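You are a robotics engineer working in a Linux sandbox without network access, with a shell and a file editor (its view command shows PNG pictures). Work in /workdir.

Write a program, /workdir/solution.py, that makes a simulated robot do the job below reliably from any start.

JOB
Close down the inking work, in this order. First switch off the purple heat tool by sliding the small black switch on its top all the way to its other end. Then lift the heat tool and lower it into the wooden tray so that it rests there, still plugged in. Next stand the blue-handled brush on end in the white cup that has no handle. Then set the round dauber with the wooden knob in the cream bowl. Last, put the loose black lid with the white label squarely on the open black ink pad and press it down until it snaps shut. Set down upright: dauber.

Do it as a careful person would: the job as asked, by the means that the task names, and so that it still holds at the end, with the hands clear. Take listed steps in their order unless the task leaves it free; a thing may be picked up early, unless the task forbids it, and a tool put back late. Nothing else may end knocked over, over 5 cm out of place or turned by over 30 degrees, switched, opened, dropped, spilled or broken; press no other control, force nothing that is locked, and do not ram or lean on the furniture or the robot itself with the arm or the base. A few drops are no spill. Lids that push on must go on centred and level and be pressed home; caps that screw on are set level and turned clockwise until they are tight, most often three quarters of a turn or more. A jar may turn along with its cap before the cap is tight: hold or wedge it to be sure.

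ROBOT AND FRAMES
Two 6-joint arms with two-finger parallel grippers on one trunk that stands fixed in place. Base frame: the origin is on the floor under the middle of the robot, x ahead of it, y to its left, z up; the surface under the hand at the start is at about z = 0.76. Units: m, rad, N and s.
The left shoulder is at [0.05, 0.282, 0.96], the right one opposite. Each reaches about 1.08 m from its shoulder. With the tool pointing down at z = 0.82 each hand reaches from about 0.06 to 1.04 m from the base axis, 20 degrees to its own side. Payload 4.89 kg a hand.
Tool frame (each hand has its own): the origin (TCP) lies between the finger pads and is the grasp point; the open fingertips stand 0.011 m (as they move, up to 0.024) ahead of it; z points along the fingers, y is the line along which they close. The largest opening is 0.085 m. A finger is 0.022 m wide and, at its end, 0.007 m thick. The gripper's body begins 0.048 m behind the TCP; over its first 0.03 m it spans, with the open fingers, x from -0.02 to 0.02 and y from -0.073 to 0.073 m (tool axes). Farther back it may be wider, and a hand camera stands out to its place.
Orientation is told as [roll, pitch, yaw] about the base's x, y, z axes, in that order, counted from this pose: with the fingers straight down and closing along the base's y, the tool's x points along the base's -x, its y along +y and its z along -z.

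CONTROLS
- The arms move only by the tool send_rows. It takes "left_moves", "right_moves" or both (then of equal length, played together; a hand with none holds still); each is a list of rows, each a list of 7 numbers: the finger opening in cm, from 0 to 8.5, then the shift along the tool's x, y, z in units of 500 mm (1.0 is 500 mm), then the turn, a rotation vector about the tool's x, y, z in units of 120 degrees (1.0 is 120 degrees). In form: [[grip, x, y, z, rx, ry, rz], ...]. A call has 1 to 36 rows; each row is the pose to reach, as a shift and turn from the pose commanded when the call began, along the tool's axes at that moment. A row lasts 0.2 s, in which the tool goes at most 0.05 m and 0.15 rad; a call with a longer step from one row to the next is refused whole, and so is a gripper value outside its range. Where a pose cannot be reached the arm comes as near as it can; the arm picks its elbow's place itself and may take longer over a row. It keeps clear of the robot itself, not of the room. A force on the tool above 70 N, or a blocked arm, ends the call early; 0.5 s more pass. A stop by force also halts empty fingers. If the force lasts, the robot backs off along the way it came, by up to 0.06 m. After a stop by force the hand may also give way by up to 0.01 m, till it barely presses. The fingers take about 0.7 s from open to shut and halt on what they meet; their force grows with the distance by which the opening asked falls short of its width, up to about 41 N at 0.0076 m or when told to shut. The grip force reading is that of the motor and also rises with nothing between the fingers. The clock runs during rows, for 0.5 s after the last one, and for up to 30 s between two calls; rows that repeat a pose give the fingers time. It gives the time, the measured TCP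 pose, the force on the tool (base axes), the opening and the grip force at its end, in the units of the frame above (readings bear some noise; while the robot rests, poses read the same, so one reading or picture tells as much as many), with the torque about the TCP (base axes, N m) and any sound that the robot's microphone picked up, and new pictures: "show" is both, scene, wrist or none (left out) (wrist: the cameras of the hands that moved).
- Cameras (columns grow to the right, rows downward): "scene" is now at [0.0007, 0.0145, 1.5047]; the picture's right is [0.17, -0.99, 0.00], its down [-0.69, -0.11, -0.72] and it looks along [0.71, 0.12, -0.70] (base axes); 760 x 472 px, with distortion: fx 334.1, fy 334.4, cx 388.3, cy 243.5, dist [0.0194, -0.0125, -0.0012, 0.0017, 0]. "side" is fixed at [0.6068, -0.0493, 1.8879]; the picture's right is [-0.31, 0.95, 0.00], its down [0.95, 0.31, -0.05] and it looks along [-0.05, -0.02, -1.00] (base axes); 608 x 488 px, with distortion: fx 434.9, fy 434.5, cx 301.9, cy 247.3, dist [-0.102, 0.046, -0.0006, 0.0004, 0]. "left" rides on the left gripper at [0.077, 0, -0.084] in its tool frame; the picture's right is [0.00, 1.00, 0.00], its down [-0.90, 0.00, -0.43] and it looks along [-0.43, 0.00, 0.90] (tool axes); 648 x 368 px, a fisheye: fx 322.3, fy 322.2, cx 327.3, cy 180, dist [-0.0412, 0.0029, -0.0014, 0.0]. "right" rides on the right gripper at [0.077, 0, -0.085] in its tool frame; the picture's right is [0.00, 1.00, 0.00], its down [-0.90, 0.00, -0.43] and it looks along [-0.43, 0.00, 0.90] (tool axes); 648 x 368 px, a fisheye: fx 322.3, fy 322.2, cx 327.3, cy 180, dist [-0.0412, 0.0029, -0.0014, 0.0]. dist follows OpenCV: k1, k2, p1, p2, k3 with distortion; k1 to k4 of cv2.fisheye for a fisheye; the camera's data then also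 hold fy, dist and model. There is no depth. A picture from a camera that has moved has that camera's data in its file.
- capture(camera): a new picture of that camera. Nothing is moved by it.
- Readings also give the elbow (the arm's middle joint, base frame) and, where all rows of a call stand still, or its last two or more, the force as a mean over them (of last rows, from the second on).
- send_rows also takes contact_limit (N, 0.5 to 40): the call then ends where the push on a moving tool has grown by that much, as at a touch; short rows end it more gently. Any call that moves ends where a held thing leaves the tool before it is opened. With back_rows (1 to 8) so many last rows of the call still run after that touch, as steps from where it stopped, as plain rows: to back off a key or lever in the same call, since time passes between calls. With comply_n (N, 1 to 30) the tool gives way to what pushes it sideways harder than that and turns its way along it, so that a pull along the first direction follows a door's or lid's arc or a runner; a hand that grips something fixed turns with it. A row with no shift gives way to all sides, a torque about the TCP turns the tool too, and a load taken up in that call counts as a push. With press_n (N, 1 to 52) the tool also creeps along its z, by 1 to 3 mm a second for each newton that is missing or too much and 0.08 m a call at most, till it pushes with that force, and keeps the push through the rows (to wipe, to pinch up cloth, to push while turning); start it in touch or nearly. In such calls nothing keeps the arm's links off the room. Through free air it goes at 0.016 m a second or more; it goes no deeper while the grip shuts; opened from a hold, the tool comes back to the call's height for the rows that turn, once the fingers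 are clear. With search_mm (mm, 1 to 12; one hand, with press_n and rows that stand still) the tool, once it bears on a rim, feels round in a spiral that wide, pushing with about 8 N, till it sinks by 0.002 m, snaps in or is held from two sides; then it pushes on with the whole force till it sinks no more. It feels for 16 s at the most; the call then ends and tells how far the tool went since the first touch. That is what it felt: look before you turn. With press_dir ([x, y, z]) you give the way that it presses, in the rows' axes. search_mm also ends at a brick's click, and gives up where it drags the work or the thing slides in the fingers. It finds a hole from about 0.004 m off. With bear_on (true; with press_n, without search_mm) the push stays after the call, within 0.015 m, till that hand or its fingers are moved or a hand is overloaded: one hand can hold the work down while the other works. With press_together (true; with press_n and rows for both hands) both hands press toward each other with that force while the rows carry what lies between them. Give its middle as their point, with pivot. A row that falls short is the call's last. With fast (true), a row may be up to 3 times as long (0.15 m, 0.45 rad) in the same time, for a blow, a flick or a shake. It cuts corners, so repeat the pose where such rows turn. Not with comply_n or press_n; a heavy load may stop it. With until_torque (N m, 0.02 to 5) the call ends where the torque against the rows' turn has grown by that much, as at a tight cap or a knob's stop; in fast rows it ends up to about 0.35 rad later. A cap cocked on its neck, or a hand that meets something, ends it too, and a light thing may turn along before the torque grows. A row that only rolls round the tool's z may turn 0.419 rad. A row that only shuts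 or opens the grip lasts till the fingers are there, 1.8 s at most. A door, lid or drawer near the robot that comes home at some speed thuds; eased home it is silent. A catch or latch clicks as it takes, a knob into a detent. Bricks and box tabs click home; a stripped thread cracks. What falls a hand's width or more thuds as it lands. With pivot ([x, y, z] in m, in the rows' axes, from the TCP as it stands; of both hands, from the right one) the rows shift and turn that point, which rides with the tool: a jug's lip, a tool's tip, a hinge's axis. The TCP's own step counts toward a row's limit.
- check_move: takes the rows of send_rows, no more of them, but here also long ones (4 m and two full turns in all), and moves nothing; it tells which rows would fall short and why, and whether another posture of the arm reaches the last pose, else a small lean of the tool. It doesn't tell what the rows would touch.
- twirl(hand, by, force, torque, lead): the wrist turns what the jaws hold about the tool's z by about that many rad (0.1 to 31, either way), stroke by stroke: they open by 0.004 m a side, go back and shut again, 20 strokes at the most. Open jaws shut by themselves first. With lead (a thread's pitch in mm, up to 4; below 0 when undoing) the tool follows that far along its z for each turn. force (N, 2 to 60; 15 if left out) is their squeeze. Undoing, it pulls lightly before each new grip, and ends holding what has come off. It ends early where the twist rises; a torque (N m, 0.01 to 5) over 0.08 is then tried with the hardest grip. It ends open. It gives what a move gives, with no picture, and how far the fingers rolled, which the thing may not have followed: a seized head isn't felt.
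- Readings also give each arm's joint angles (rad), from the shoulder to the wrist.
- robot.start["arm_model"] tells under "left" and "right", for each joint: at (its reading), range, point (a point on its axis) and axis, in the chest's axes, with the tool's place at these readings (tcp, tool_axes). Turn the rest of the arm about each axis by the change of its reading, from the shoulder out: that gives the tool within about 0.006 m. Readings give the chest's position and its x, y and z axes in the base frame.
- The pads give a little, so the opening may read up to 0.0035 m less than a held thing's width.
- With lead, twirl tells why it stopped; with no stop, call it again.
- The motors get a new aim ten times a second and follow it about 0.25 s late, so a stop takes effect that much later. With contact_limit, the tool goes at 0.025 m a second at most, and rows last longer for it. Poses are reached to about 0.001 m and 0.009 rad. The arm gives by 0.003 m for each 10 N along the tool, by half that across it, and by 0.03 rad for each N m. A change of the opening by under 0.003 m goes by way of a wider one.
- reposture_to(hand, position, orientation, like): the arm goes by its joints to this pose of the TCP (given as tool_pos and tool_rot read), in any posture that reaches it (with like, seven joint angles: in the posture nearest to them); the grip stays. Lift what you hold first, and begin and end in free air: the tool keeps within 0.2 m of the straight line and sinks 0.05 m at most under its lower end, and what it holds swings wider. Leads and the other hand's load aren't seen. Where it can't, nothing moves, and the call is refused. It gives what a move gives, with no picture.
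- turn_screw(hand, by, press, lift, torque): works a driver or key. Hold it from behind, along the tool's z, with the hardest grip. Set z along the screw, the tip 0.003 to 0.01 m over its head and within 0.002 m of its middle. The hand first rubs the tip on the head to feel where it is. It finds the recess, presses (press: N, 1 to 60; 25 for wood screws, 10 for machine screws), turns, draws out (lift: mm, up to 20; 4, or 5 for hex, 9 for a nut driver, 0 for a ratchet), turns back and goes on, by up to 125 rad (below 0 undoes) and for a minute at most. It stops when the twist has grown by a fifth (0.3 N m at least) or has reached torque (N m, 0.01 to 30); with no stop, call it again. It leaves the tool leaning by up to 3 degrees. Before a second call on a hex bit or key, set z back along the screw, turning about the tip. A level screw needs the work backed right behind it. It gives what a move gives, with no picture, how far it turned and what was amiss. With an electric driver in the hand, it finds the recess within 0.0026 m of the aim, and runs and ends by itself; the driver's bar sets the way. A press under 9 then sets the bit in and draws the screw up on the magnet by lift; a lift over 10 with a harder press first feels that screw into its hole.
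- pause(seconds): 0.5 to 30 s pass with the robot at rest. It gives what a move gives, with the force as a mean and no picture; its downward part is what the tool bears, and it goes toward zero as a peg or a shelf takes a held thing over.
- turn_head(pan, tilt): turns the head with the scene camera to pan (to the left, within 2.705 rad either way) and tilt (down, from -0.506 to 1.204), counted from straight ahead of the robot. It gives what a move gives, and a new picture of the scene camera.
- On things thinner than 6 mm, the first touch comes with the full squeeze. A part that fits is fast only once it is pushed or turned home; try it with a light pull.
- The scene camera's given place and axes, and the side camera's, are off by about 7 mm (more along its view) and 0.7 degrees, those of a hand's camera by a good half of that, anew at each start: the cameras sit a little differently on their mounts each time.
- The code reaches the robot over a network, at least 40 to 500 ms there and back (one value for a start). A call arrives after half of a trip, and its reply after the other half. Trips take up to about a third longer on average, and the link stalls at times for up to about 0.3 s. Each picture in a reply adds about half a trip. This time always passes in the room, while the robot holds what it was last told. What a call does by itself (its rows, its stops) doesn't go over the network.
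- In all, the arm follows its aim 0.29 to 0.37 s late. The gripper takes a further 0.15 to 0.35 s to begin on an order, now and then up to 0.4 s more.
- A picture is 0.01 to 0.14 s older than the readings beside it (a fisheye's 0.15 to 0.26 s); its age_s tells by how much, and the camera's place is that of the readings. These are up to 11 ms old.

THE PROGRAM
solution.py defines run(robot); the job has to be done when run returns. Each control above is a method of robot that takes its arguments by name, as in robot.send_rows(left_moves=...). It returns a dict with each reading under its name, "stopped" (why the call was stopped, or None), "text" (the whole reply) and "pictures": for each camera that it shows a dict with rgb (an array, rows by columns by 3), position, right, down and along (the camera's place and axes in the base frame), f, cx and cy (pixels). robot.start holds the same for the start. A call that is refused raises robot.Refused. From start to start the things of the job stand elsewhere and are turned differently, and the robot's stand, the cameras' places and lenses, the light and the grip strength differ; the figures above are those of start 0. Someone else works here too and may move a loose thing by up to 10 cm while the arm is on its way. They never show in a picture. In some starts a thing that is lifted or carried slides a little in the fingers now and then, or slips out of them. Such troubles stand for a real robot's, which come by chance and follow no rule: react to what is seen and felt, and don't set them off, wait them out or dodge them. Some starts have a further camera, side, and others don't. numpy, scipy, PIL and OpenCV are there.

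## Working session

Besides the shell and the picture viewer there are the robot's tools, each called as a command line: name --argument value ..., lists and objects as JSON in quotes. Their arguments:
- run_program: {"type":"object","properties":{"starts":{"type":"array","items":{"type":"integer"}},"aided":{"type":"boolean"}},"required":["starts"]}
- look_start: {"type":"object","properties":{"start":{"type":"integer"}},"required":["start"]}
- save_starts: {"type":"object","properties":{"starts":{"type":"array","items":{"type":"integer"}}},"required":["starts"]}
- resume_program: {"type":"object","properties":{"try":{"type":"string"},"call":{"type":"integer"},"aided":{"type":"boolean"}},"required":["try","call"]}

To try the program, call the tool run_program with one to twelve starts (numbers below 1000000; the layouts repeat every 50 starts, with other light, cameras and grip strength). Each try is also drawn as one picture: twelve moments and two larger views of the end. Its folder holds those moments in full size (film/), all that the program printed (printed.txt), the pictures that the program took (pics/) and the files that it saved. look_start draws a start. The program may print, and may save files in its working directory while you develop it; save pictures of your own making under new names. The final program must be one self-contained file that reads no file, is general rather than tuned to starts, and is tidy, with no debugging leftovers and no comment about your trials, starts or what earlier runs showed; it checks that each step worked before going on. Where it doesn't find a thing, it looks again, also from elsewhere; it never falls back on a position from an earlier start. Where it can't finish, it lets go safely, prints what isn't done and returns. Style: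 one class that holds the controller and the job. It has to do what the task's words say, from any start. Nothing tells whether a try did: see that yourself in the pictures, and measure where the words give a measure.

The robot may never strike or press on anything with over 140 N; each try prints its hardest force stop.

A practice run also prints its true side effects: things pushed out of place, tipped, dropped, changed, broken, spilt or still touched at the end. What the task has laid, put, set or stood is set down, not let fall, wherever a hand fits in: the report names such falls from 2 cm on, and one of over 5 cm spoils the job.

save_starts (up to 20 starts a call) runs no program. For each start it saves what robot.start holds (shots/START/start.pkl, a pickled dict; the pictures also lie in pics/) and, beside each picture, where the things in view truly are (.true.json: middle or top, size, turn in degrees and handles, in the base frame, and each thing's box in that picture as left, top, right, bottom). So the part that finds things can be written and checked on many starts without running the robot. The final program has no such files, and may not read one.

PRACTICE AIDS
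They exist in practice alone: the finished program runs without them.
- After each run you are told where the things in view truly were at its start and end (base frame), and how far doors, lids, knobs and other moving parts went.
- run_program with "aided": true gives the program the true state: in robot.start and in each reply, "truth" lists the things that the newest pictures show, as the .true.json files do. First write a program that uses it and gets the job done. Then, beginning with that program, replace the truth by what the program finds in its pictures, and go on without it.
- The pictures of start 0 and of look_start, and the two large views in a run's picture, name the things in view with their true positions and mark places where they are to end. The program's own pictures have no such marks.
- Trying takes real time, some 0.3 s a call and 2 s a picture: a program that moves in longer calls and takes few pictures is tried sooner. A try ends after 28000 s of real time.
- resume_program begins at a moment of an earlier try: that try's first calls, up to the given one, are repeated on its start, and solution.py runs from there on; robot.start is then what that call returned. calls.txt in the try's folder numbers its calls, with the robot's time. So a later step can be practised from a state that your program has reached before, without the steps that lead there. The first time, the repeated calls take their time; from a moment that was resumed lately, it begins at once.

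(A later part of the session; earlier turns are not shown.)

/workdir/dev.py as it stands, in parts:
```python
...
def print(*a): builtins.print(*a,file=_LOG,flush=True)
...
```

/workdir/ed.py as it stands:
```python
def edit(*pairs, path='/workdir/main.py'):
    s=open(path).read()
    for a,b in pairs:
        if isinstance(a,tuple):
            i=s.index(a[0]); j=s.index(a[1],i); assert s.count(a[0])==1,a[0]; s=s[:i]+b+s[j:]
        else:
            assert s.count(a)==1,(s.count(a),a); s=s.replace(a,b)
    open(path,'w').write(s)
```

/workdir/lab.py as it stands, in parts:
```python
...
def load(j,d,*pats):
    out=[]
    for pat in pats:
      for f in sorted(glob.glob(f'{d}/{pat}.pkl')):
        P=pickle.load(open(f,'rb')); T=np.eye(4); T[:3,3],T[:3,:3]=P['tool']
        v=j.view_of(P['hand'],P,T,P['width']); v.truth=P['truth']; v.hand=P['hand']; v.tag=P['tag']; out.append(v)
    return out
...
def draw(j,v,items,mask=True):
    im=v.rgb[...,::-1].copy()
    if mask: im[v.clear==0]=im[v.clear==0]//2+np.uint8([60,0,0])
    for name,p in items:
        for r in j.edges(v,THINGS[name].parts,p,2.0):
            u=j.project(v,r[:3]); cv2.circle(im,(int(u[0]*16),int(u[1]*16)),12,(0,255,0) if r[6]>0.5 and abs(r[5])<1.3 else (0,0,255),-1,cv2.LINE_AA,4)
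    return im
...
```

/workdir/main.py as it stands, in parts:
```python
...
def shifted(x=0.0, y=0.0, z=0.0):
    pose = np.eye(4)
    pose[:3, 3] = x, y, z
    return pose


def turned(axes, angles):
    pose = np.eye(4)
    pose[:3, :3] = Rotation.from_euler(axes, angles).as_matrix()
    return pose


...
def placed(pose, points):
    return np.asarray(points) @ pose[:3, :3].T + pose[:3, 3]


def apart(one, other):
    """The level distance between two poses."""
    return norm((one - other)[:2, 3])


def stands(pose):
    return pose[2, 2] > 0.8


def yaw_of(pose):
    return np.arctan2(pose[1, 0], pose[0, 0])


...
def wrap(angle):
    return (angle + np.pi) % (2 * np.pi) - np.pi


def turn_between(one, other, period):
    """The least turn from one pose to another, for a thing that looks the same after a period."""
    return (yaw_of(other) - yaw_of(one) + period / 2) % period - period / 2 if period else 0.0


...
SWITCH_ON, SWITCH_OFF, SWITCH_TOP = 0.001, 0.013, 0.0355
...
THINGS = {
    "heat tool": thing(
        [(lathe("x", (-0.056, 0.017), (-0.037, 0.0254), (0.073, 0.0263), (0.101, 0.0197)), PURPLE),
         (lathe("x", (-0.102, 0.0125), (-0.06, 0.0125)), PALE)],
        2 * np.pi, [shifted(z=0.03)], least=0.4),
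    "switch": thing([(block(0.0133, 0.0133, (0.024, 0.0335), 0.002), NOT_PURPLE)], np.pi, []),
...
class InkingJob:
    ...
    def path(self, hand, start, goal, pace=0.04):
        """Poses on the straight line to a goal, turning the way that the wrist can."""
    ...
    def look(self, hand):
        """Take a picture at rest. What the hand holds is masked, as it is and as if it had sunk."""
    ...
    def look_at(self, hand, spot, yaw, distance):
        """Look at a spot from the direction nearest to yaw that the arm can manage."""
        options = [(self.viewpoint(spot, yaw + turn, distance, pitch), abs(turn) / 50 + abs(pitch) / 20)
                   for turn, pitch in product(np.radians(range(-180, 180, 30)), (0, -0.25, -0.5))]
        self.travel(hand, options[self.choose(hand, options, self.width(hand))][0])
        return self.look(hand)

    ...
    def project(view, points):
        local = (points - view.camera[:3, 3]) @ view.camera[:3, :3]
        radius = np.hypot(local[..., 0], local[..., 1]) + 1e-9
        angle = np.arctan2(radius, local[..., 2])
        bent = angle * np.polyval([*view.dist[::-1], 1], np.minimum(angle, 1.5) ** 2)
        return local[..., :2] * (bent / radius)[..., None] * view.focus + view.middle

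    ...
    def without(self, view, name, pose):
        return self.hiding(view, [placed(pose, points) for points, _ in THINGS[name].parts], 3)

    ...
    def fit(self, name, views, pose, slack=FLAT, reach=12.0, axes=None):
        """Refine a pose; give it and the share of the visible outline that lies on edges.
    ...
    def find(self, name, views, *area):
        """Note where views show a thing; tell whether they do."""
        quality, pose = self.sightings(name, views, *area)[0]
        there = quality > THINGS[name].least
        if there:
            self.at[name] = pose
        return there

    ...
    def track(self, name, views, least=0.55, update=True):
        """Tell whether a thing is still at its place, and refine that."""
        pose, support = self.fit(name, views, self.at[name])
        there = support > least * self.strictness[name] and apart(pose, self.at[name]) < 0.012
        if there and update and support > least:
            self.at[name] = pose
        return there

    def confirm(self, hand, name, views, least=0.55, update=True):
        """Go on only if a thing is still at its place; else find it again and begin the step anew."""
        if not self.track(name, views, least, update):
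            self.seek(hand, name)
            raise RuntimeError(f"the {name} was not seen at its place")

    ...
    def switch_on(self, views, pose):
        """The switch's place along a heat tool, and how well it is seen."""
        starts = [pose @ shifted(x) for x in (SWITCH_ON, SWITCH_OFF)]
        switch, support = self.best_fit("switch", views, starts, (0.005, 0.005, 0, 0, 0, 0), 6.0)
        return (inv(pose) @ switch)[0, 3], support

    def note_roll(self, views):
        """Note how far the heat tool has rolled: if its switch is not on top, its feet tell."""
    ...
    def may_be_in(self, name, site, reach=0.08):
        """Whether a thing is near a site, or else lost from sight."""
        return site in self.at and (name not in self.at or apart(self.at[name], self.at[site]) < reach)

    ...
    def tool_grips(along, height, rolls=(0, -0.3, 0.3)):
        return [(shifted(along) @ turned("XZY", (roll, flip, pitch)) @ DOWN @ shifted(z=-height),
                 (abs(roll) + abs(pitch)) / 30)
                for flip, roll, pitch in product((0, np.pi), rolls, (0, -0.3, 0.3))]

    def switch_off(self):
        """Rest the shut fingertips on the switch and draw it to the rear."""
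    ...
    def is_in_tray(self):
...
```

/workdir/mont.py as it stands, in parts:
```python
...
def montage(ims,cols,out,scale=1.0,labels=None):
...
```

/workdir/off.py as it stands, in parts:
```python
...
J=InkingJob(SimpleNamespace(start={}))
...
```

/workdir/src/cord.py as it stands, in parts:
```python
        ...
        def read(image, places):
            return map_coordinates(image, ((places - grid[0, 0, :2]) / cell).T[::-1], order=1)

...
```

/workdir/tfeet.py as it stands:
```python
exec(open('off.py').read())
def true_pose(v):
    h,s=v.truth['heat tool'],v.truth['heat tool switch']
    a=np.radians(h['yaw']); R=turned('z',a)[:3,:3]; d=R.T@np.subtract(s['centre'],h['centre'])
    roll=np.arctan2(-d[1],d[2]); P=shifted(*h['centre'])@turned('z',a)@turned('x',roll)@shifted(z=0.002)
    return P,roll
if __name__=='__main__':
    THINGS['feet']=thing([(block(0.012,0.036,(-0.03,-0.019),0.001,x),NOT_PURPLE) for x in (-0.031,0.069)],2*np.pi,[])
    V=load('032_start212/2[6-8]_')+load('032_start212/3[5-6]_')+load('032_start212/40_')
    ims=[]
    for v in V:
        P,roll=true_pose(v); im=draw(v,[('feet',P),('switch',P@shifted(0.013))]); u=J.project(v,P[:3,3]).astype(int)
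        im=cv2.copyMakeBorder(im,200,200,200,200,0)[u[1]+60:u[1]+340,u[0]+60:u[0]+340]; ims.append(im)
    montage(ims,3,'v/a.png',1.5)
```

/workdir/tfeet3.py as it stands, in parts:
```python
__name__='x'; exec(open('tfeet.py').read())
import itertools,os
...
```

```bash
cd /workdir && python3 - <<'E'
import pickle,glob
for f in sorted(glob.glob('runs/038_start109/*.pkl'),key=lambda f:int(f.split('/')[-1].split('_')[0]))[::3]:
    print(f.split('/')[-1][:14],pickle.load(open(f,'rb'))['truth']['heat tool switch'].get('now'),end='; ')
E
cat > tnoz.py <<'E'
__name__='x'; exec(open('tfeet.py').read())
ims=[]
for s in (200,203,207,209,214,218,221,223):
    for pat in ('12_','21_'):
        v=load(f'03[12]_start{s}/{pat}')[0]; P,_=true_pose(v); P=shifted(*P[:3,3])@turned('z',yaw_of(P))
        q,sup=J.fit('heat tool',[v],P); im=draw(v,[('heat tool',P)]); u=J.project(v,placed(P,(-0.07,0,0))).astype(int)
        im=cv2.copyMakeBorder(im,200,200,200,200,0)[u[1]+130:u[1]+270,u[0]+130:u[0]+270]; im=cv2.resize(im,None,fx=2,fy=2); cv2.putText(im,f'{s} {sup:.2f}',(4,16),0,0.55,(0,255,255),1); ims.append(im)
montage(ims,4,'v/a.png',1)
E
python3 tnoz.py
```

```text
80_lift_tool-s 0.0009; 83_lift_tool-s 0.0009; 86_find_near-l 0.0009; 89_lift_tool-s 0.0009; 92_find_near-l 0.0009; 95_lift_tool-s 0.0009; 98_lift_tool-s 0.0009; 101_pick-desce 0.0009; 104_is_in_tray 0.0009; 
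```

View /workdir/v/a.png

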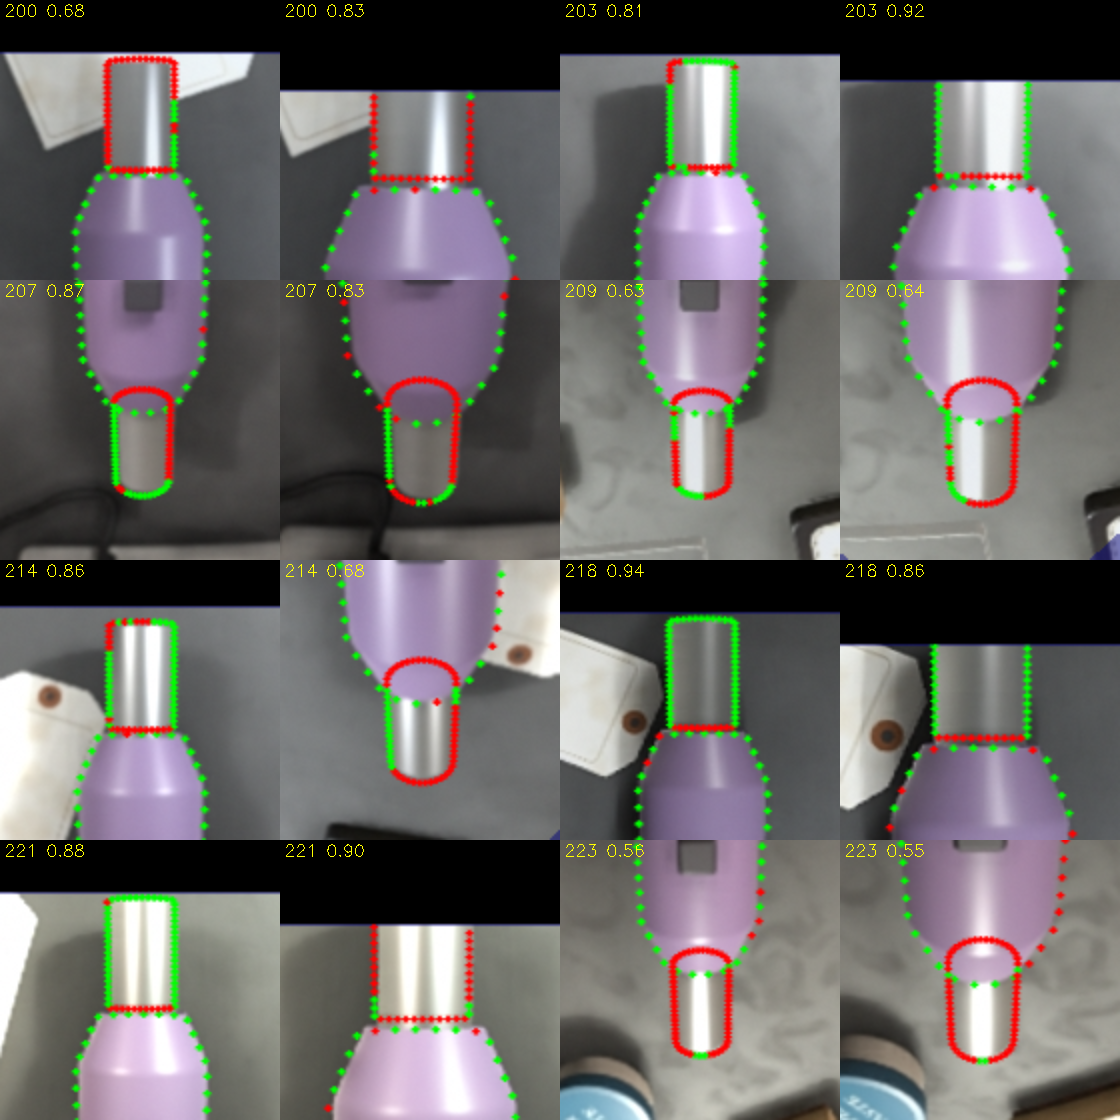

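```bash
cd /workdir && python3 - <<'E'
from ed import edit
edit(
('''        self.confirm(hand, name, [self.look(hand)])
        return inv(place) @ pose''','''        self.confirm(hand, name, [self.look(hand)], THINGS[name].least)
        return inv(place) @ pose'''),
('''        self.blocked = []
''','''        self.blocked = []
        self.rightings = 0
'''),
('''        else:
            grips, opening = self.tool_grips(0.042''','''        else:
            self.rightings += 1
            grips, opening = self.tool_grips(0.042'''),
(('''    def is_in_tray(self):''','''    # --------------------------------------------------------------- brush'''),'''    def is_in_tray(self):
        """On its side the heat tool passes only if it cannot be righted. A jolted switch is put back."""
        hand, name = "right", "heat tool"
        if name not in self.at or not self.may_be_in(name, "tray"):
            return False
        spot, yaw = placed(self.at["tray"], (0, 0, 0.03)), yaw_of(self.at["tray"])
        views = [self.look_at(hand, spot, wrap(yaw + turn), 0.25) for turn in (np.pi / 2, 0)]
        if not (self.track(name, views) or self.find(name, views, spot[:2], (0.1, 0.1))):
            return False
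        self.note_roll(views)
        self.confirm(hand, "tray", [self.without(view, name, self.at[name]) for view in views])
        tray, pose = self.at["tray"], self.at[name]
        if apart(tray, pose) > 0.035 or abs(turn_between(tray, pose, np.pi)) > 0.3:
            return False
        if not stands(pose):
            return self.rightings > 3
        place, support = self.switch_on(views, pose)
        if support > 0.6 and place < SWITCH_OFF - 0.004:
            self.switch_off()
        return True

'''))
E
cat > tsw.py <<'E'
__name__='x'; exec(open('tfeet.py').read())
import itertools,os
out=[]
for d in sorted(glob.glob('runs/03[12]_start*')+glob.glob('runs/029_start*')):
    fs=sorted(glob.glob(d+'/*is_in_tray*.pkl'),key=lambda f:int(os.path.basename(f).split('_')[0]))[-2:]
    V=sum([load(f[5:-4]) for f in fs],[])
    if not V: continue
    T,roll=true_pose(V[-1]); J.at=dict(V[-1].at)
    if abs(roll)>0.5 or not J.track('heat tool',V): continue
    J.note_roll(V); p,s=J.switch_on(V,J.at['heat tool']); out.append((round(p*1000,1),round(s,2)))
print(np.array(sorted(out)).T.round(2).tolist())
E
python3 tsw.py
```

```text
[[10.8, 10.9, 11.6, 11.6, 11.8, 11.9, 12.0, 12.1, 12.1, 12.2, 12.2, 12.4, 12.5, 12.7, 13.0, 13.0, 13.1, 13.1, 13.3, 13.3, 13.4, 13.5, 13.9, 14.0, 14.1, 14.4, 14.5, 14.6], [0.98, 0.98, 1.0, 1.0, 1.0, 0.95, 1.0, 1.0, 1.0, 0.88, 0.92, 1.0, 0.98, 1.0, 1.0, 1.0, 0.99, 1.0, 0.98, 1.0, 0.82, 1.0, 1.0, 0.99, 0.93, 0.94, 1.0, 1.0]]
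```

```bash
cd /workdir && ls && wc -l main.py && sed -n 1,330p main.py
```

```text
a1.py
base.py
cal.py
cal2.py
cordv.py
dev.py
dims.py
e1.py
e2.py
e3.py
e4.py
e5.py
ed.py
exp1.py
geo.py
hv.py
lab.py
lg.sh
main.py
main_v1.py
main_v2.py
main_v3.py
main_v4.py
main_v5.py
mk.sh
mont.py
mounts.pkl
off.py
orth.py
pics
pk.py
runs
shots
solution.py
src
start0
summ.py
t1.py
tdet.py
tfeet.py
tfeet2.py
tfeet3.py
tflip.py
tly.py
tnear.py
tnoz.py
tpad.py
tpap.py
treg.py
truemount.py
tsw.py
tw.py
v
x0.py
x1.py
x2.py
x3.py
x4.py
x5.py
1210 main.py
"""Close down the inking work: heat tool, brush, dauber and ink pad lid.

Poses are 4 x 4 matrices in the base frame. Each thing is modelled as a few convex
parts and is found by laying their outlines on the colour edges in the pictures of
the hand cameras. A step that goes wrong raises RuntimeError and is begun again from
what the cameras then show.
"""
from itertools import combinations, product
from types import SimpleNamespace

import cv2
import numpy as np
from numpy.linalg import inv, norm
from scipy.ndimage import map_coordinates
from scipy.optimize import least_squares
from scipy.spatial.distance import cdist
from scipy.spatial.transform import Rotation


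def shifted(x=0.0, y=0.0, z=0.0):
    pose = np.eye(4)
    pose[:3, 3] = x, y, z
    return pose


def turned(axes, angles):
    pose = np.eye(4)
    pose[:3, :3] = Rotation.from_euler(axes, angles).as_matrix()
    return pose


def nudged(step):
    """The pose made of a shift and a rotation vector."""
    pose = shifted(*step[:3])
    pose[:3, :3] = Rotation.from_rotvec(step[3:]).as_matrix()
    return pose


def raised(pose, height):
    return shifted(z=height) @ pose


def placed(pose, points):
    return np.asarray(points) @ pose[:3, :3].T + pose[:3, 3]


def apart(one, other):
    """The level distance between two poses."""
    return norm((one - other)[:2, 3])


def stands(pose):
    return pose[2, 2] > 0.8


def yaw_of(pose):
    return np.arctan2(pose[1, 0], pose[0, 0])


def roll_of(pose):
    return np.arctan2(pose[2, 1], pose[2, 2])


def wrap(angle):
    return (angle + np.pi) % (2 * np.pi) - np.pi


def turn_between(one, other, period):
    """The least turn from one pose to another, for a thing that looks the same after a period."""
    return (yaw_of(other) - yaw_of(one) + period / 2) % period - period / 2 if period else 0.0


def unit(vectors):
    return vectors / (norm(vectors, axis=-1, keepdims=True) + 1e-12)


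def lathe(axis, *profile):
    """Points on a round body, from pairs of place along the axis and radius."""
    angles = np.linspace(0, 2 * np.pi, 32, endpoint=False)
    points = [(at, r * np.cos(a), r * np.sin(a)) for at, r in profile for a in angles]
    return np.roll(points, "xyz".index(axis), axis=1)


def block(length, width, levels, corner=0.001, middle=0.0):
    """Points on a box with rounded upright corners."""
    angles = np.linspace(0, np.pi / 2, 5)
    return np.array([(middle + sx * (length / 2 - corner * (1 - np.cos(a))),
                      sy * (width / 2 - corner * (1 - np.sin(a))), z)
                     for sx, sy, a, z in product((1, -1), (1, -1), angles, levels)])


def cloud(bodies, spacing=0.008):
    """Points spread evenly over convex bodies."""
    points = np.vstack([np.linspace(body, np.roll(body, len(body) // part, axis=0), 16).reshape(-1, 3)
                        for body in bodies for part in (2, 4, 8)])
    return points[np.unique(np.round(points / spacing), axis=0, return_index=True)[1]]


def thing(parts, period, stances, level=0.0, sign=None, least=0.55):
    """The model of a thing.

    parts: points and tone of each convex part. period: the turn after which it looks
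    the same, 0 if it is round. stances: the poses over the table in which it can rest.
    sign, level: the part to search for (the first, if left out) and the height of its
    outline seen from above. least: the quality at which a sighting is believed.
    """
    return SimpleNamespace(parts=parts, period=period, stances=stances, level=level, least=least,
                           sign=sign or parts[0], cloud=cloud([points for points, _ in parts]))


TABLE = 0.76
CLUTTER = TABLE + 0.045
DOWN = np.diag([-1.0, 1.0, -1.0, 1.0])
SIDE = {"left": 1, "right": -1}
WIDE = 0.085
LENS = np.array([0.077, 0.0, -0.084])
WRIST = cloud([block(0.04, 0.11, (-0.08, -0.05)), lathe("z", (-0.2, 0.045), (-0.08, 0.04)),
               block(0.06, 0.045, (-0.11, -0.07), middle=0.07)])

# How far a fit may shift a thing along x, y, z and turn it about them.
FLAT = (0.02, 0.02, 0, 0, 0, 0.2)
FREE = (0.008, 0.008, 0.008, 0.1, 0.1, 0.1)
GRIPPED = (0.005, 0.001, 0.008, 0.03, 0.1, 0.03)

# A tone weighs log red, green and blue so that a part exceeds what is around it.
PALE = (0.5, 0.5, 0.5)
WHITE = (-0.5, 0.5, 1.0)
DARK = (-1.0, -1.0, -1.0)
PURPLE = (3.0, -6.0, 3.0)
NOT_PURPLE = (-2.0, 2.0, -2.0)
BLUE = (-2.5, 0.0, 2.5)
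BROWN = (2.0, 0.0, -2.0)
BEECH = (2.5, 0.0, -2.0)
LABEL = (2.5, 0.0, -1.7)
BLACK = (-3.0, 0.0, 1.0)
PLAIN = (1.0, 1.0, 1.0)  # An even patch that ends at the first edge, light or dark.

TRAY_FLOOR, CUP_FLOOR, BOWL_FLOOR = 0.007, 0.005, 0.007
PAD_TOP, LID_SHUT = 0.017, 0.0085
SWITCH_ON, SWITCH_OFF, SWITCH_TOP = 0.001, 0.013, 0.0355
BRUSH_END = 0.0875
CARRY_LEVEL = TABLE + 0.17  # Clears the socket block beside the heat tool.
TIPPING_TWIST = 0.03  # The cord's torque from which the heat tool may roll off its feet.
CORD_WAY = -1.9  # The heading that leads the cord out of the tray away from the other things.
CORD_ZONE = (0.64, -0.34), (0.2, 0.18)  # Its middle and half its size.
PAPERS = ("card", "tag")

THINGS = {
    "heat tool": thing(
        [(lathe("x", (-0.056, 0.017), (-0.037, 0.0254), (0.073, 0.0263), (0.101, 0.0197)), PURPLE),
         (lathe("x", (-0.102, 0.0125), (-0.06, 0.0125)), PALE)],
        2 * np.pi, [shifted(z=0.03)], least=0.4),
    "switch": thing([(block(0.0133, 0.0133, (0.024, 0.0335), 0.002), NOT_PURPLE)], np.pi, []),
    "feet": thing([(block(0.012, 0.036, (-0.03, -0.019), middle=x), NOT_PURPLE) for x in (-0.031, 0.069)],
                  2 * np.pi, []),
    "tray": thing([(block(0.2005, 0.141, (0.004, 0.0225), 0.003), BROWN)], np.pi, [shifted()], 0.0225),
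    "brush": thing(
        [(lathe("x", (-0.041, 0.005), (0.0, 0.0053), (0.05, 0.0043), (0.086, 0.0026)), BLUE),
         (block(0.021, 0.019, (-0.001, 0.003), 0.003, -0.0775), BEECH)],
        2 * np.pi, [shifted(z=0.005)]),
    "cup": thing([(lathe("z", (0.002, 0.0335), (0.08, 0.0362)), PALE)], 0, [shifted()], 0.08),
    "bowl": thing(
        [(lathe("z", (0.0, 0.028), (0.007, 0.036), (0.02, 0.0465), (0.042, 0.0523)), PALE)],
        0, [shifted()], 0.042),
    "dauber": thing(
        [(lathe("z", (0.04, 0.0075), (0.057, 0.0136), (0.066, 0.0095)), BEECH),
         (lathe("z", (0.009, 0.0177), (0.013, 0.0177), (0.022, 0.007)), BEECH),
         (lathe("z", (0.02, 0.007), (0.042, 0.0075)), BEECH)],
        0, [shifted(z=PAD_TOP + 0.002), shifted(z=0.001), shifted(z=0.019) @ turned("y", 1.65)], 0.057),
    "lid": thing(
        [(block(0.0768, 0.0509, (0.012,), 0.0095), LABEL),
         (block(0.0915, 0.0685, (0.0, 0.0115), 0.007), BLACK)],
        np.pi, [shifted(), shifted(z=PAD_TOP)], 0.012),
    "pad": thing([(block(0.0765, 0.0537, (0.0165,), 0.004), PLAIN)], np.pi, [shifted(z=0.002)], 0.012,
                 sign=(block(0.092, 0.069, (0.0, 0.012), 0.007), DARK)),
    "card": thing([(block(0.1, 0.07, (0.0005,), 0.002), BEECH)], np.pi, [shifted()], least=0.72),
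    "tag": thing([(block(0.1, 0.055, (0.0005,), 0.006), WHITE)], np.pi, [shifted()], least=0.72),
}


class InkingJob:
    """The controller of the robot and the five steps of the job."""

    def __init__(self, robot):
        self.robot = robot
        self.now = robot.start
        self.opening = {hand: WIDE for hand in SIDE}
        self.mount = {hand: np.eye(4) for hand in SIDE}
        self.heard = ""
        self.at = {}
        self.homes = {}
        self.load = None
        self.blocked = []
        self.rightings = 0
        self.strictness = dict.fromkeys(THINGS, 1.0)

    # -------------------------------------------------------------- motion

    def tool(self, hand):
        return shifted(*self.now[f"{hand}_tool_pos"]) @ turned("xyz", self.now[f"{hand}_tool_rot"]) @ DOWN

    def width(self, hand):
        return self.now[f"{hand}_gripper_width"]

    @staticmethod
    def posture(hand, pose):
        """Angles of the shoulder and the three wrist joints, and the stretch of the arm."""
        wrist = placed(pose, (0, 0, -0.242)) - (0.06, 0.42 * SIDE[hand], 0.96)
        radius = max(norm(wrist[:2]), 0.14)
        swing = np.arctan2(wrist[1], wrist[0]) + SIDE[hand] * np.arcsin(0.134 / radius)
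        angles = Rotation.from_matrix((turned("z", -swing) @ pose @ DOWN)[:3, :3]).as_euler("YXZ")
        stretch = np.hypot(np.sqrt(radius ** 2 - 0.134 ** 2) - 0.1 * np.cos(angles[0]),
                           wrist[2] + 0.1 * np.sin(angles[0]))
        return np.array([swing, *angles]), stretch

    def reaches(self, hand, pose):
        (_, pitch, roll, spin), stretch = self.posture(hand, pose)
        return 0.22 < stretch < 0.8 and -1.3 < pitch < 0.7 and abs(roll) < 1.1 and abs(spin) < 2.85

    def path(self, hand, start, goal, pace=0.04):
        """Poses on the straight line to a goal, turning the way that the wrist can."""
        first, last = (self.posture(hand, pose)[0] for pose in (start, goal))
        swing, pitch, roll, spin = last - first
        turn = norm([pitch, roll, abs(swing + spin) + abs(swing) / 2])
        count = int(max(norm((goal - start)[:3, 3]) / pace, turn / 0.11)) + 1
        places = np.linspace(start[:3, 3], goal[:3, 3], count + 1)[1:]
        angles = np.linspace(first, last, count + 1)[1:]
        return [shifted(*place) @ turned("z", angle[0]) @ turned("YXZ", angle[1:]) @ DOWN
                for place, angle in zip(places, angles)]

    def follow(self, hand, poses, **options):
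        """Send a hand through poses; tell whether a touch stopped it."""
        for first in range(0, len(poses), 36):
            chunk, here = poses[first:first + 36], inv(self.tool(hand))
            rows = [[self.opening[hand] * 100, *(step[:3, 3] / 0.5).tolist(),
                     *(Rotation.from_matrix(step[:3, :3]).as_rotvec(degrees=True) / 120).tolist()]
                    for step in here @ chunk]
            self.now = self.robot.send_rows(**{f"{hand}_moves": rows}, **options)
            self.heard += "".join(line for line in self.now["text"].splitlines() if "heard" in line)
            lost = "left the tool" in (self.now["stopped"] or "")
            if self.load and self.load.hand == hand and (lost or self.width(hand) < self.load.width / 2):
                name = self.load.name
                self.at[name] = shifted(*self.tool(hand)[:2, 3], TABLE) @ THINGS[name].stances[0]
                self.load = None
                raise RuntimeError(f"the {name} slipped out of the fingers")
            if self.now["stopped"]:
                if not options:
                    raise RuntimeError(self.now["stopped"])
                return True
            if not options and norm((self.tool(hand) - chunk[-1])[:3, 3]) > 0.02:
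                raise RuntimeError(f"the {hand} arm fell short")
        return False

    def move(self, hand, goal, pace=0.04, **options):
        return self.follow(hand, self.path(hand, self.tool(hand), goal, pace), **options)

    def tour(self, hand, goals):
        """Go slowly through goals without stopping."""
        poses = [self.tool(hand)]
        for goal in goals:
            poses += self.path(hand, poses[-1], goal, 0.02)
        self.follow(hand, poses[1:])

    def rise(self, hand, height, pace=0.04):
        self.move(hand, raised(self.tool(hand), height), pace)

    def withdraw(self, hand):
        self.move(hand, self.tool(hand) @ shifted(z=-0.07), 0.015)

    def settle(self, hand, goal):
        """Work off what is left of the arm's error."""
        for _ in range(3):
            if norm((self.tool(hand) - goal)[:3, 3]) > 0.0005:
                self.move(hand, goal)

    def lower(self, hand, goal):
        """Go to a goal through what should be free air."""
        if self.move(hand, goal, 0.01, contact_limit=5) and self.tool(hand)[2, 3] > goal[2, 3] + 0.003:
            self.blocked.append(self.tool(hand))
            raise RuntimeError("something is in the way")

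    def touch_down(self, hand, goal, force, depth=0.006, pace=0.0015):
        """Feel down past a goal; give the height over it of the touch."""
        self.move(hand, raised(goal, -depth), pace, contact_limit=force)
        return self.tool(hand)[2, 3] - goal[2, 3]

    def jaws(self, hand, opening):
        self.opening[hand] = opening
        self.follow(hand, [self.tool(hand)])

    def park(self, hand):
        holding = self.load and self.load.hand == hand
        self.travel(hand, shifted(0.36, 0.48 * SIDE[hand], 1.08) @ DOWN, None if holding else WIDE)

    # ----------------------------------------------------------- clearance

    @staticmethod
    def fingertip(opening):
        """How far the fingertips stand ahead of the TCP."""
        return np.sqrt(0.057 ** 2 - (opening / 2 - 0.005) ** 2) - 0.0325

    def fingers(self, opening):
        """Corners of the two pads and of the links behind them, in the tool frame."""
        half, tip = opening / 2, self.fingertip(opening)
        pad = list(product((-0.011, 0.011), (half, half + 0.008), (tip - 0.04, tip)))
        link = [*product((-0.016, 0.016), (half + 0.002, half + 0.028), (tip - 0.035,)),
                *product((-0.02, 0.02), (0.003, 0.04 + half * 0.8), (-0.055,))]
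        return [np.multiply(part, (1, side, 1)) for part in (pad, link) for side in (1, -1)]

    def bulk(self, opening):
        """Points on the fingers, the gripper's body and the camera, in the tool frame."""
        return np.vstack([cloud(self.fingers(opening)), WRIST])

    def room(self, points, without=None, most=0.06):
        """The gap between points and the known things, taken as solid down to the table."""
        clouds = [placed(pose, THINGS[name].cloud) for name, pose in self.at.items()
                  if name not in (without, self.load and self.load.name, *PAPERS)]
        gap = most
        for others in clouds:
            near = points[((points > others.min(axis=0) - (most, most, 1)) & (points < others.max(axis=0) + most)).all(axis=1)]
            if len(near):
                gap = min(gap, np.maximum(cdist(near[:, :2], others[:, :2]), near[:, 2:] - others[:, 2]).min())
        return gap

    def travel(self, hand, goal, opening=None):
        """Go up, across and down to a goal, no higher than the things on the way call for."""
        body = self.bulk(max(self.width(hand), opening or 0))
        if self.load and self.load.hand == hand:
            body = np.vstack([body, placed(self.load.pose, THINGS[self.load.name].cloud)])
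        here = self.tool(hand)
```

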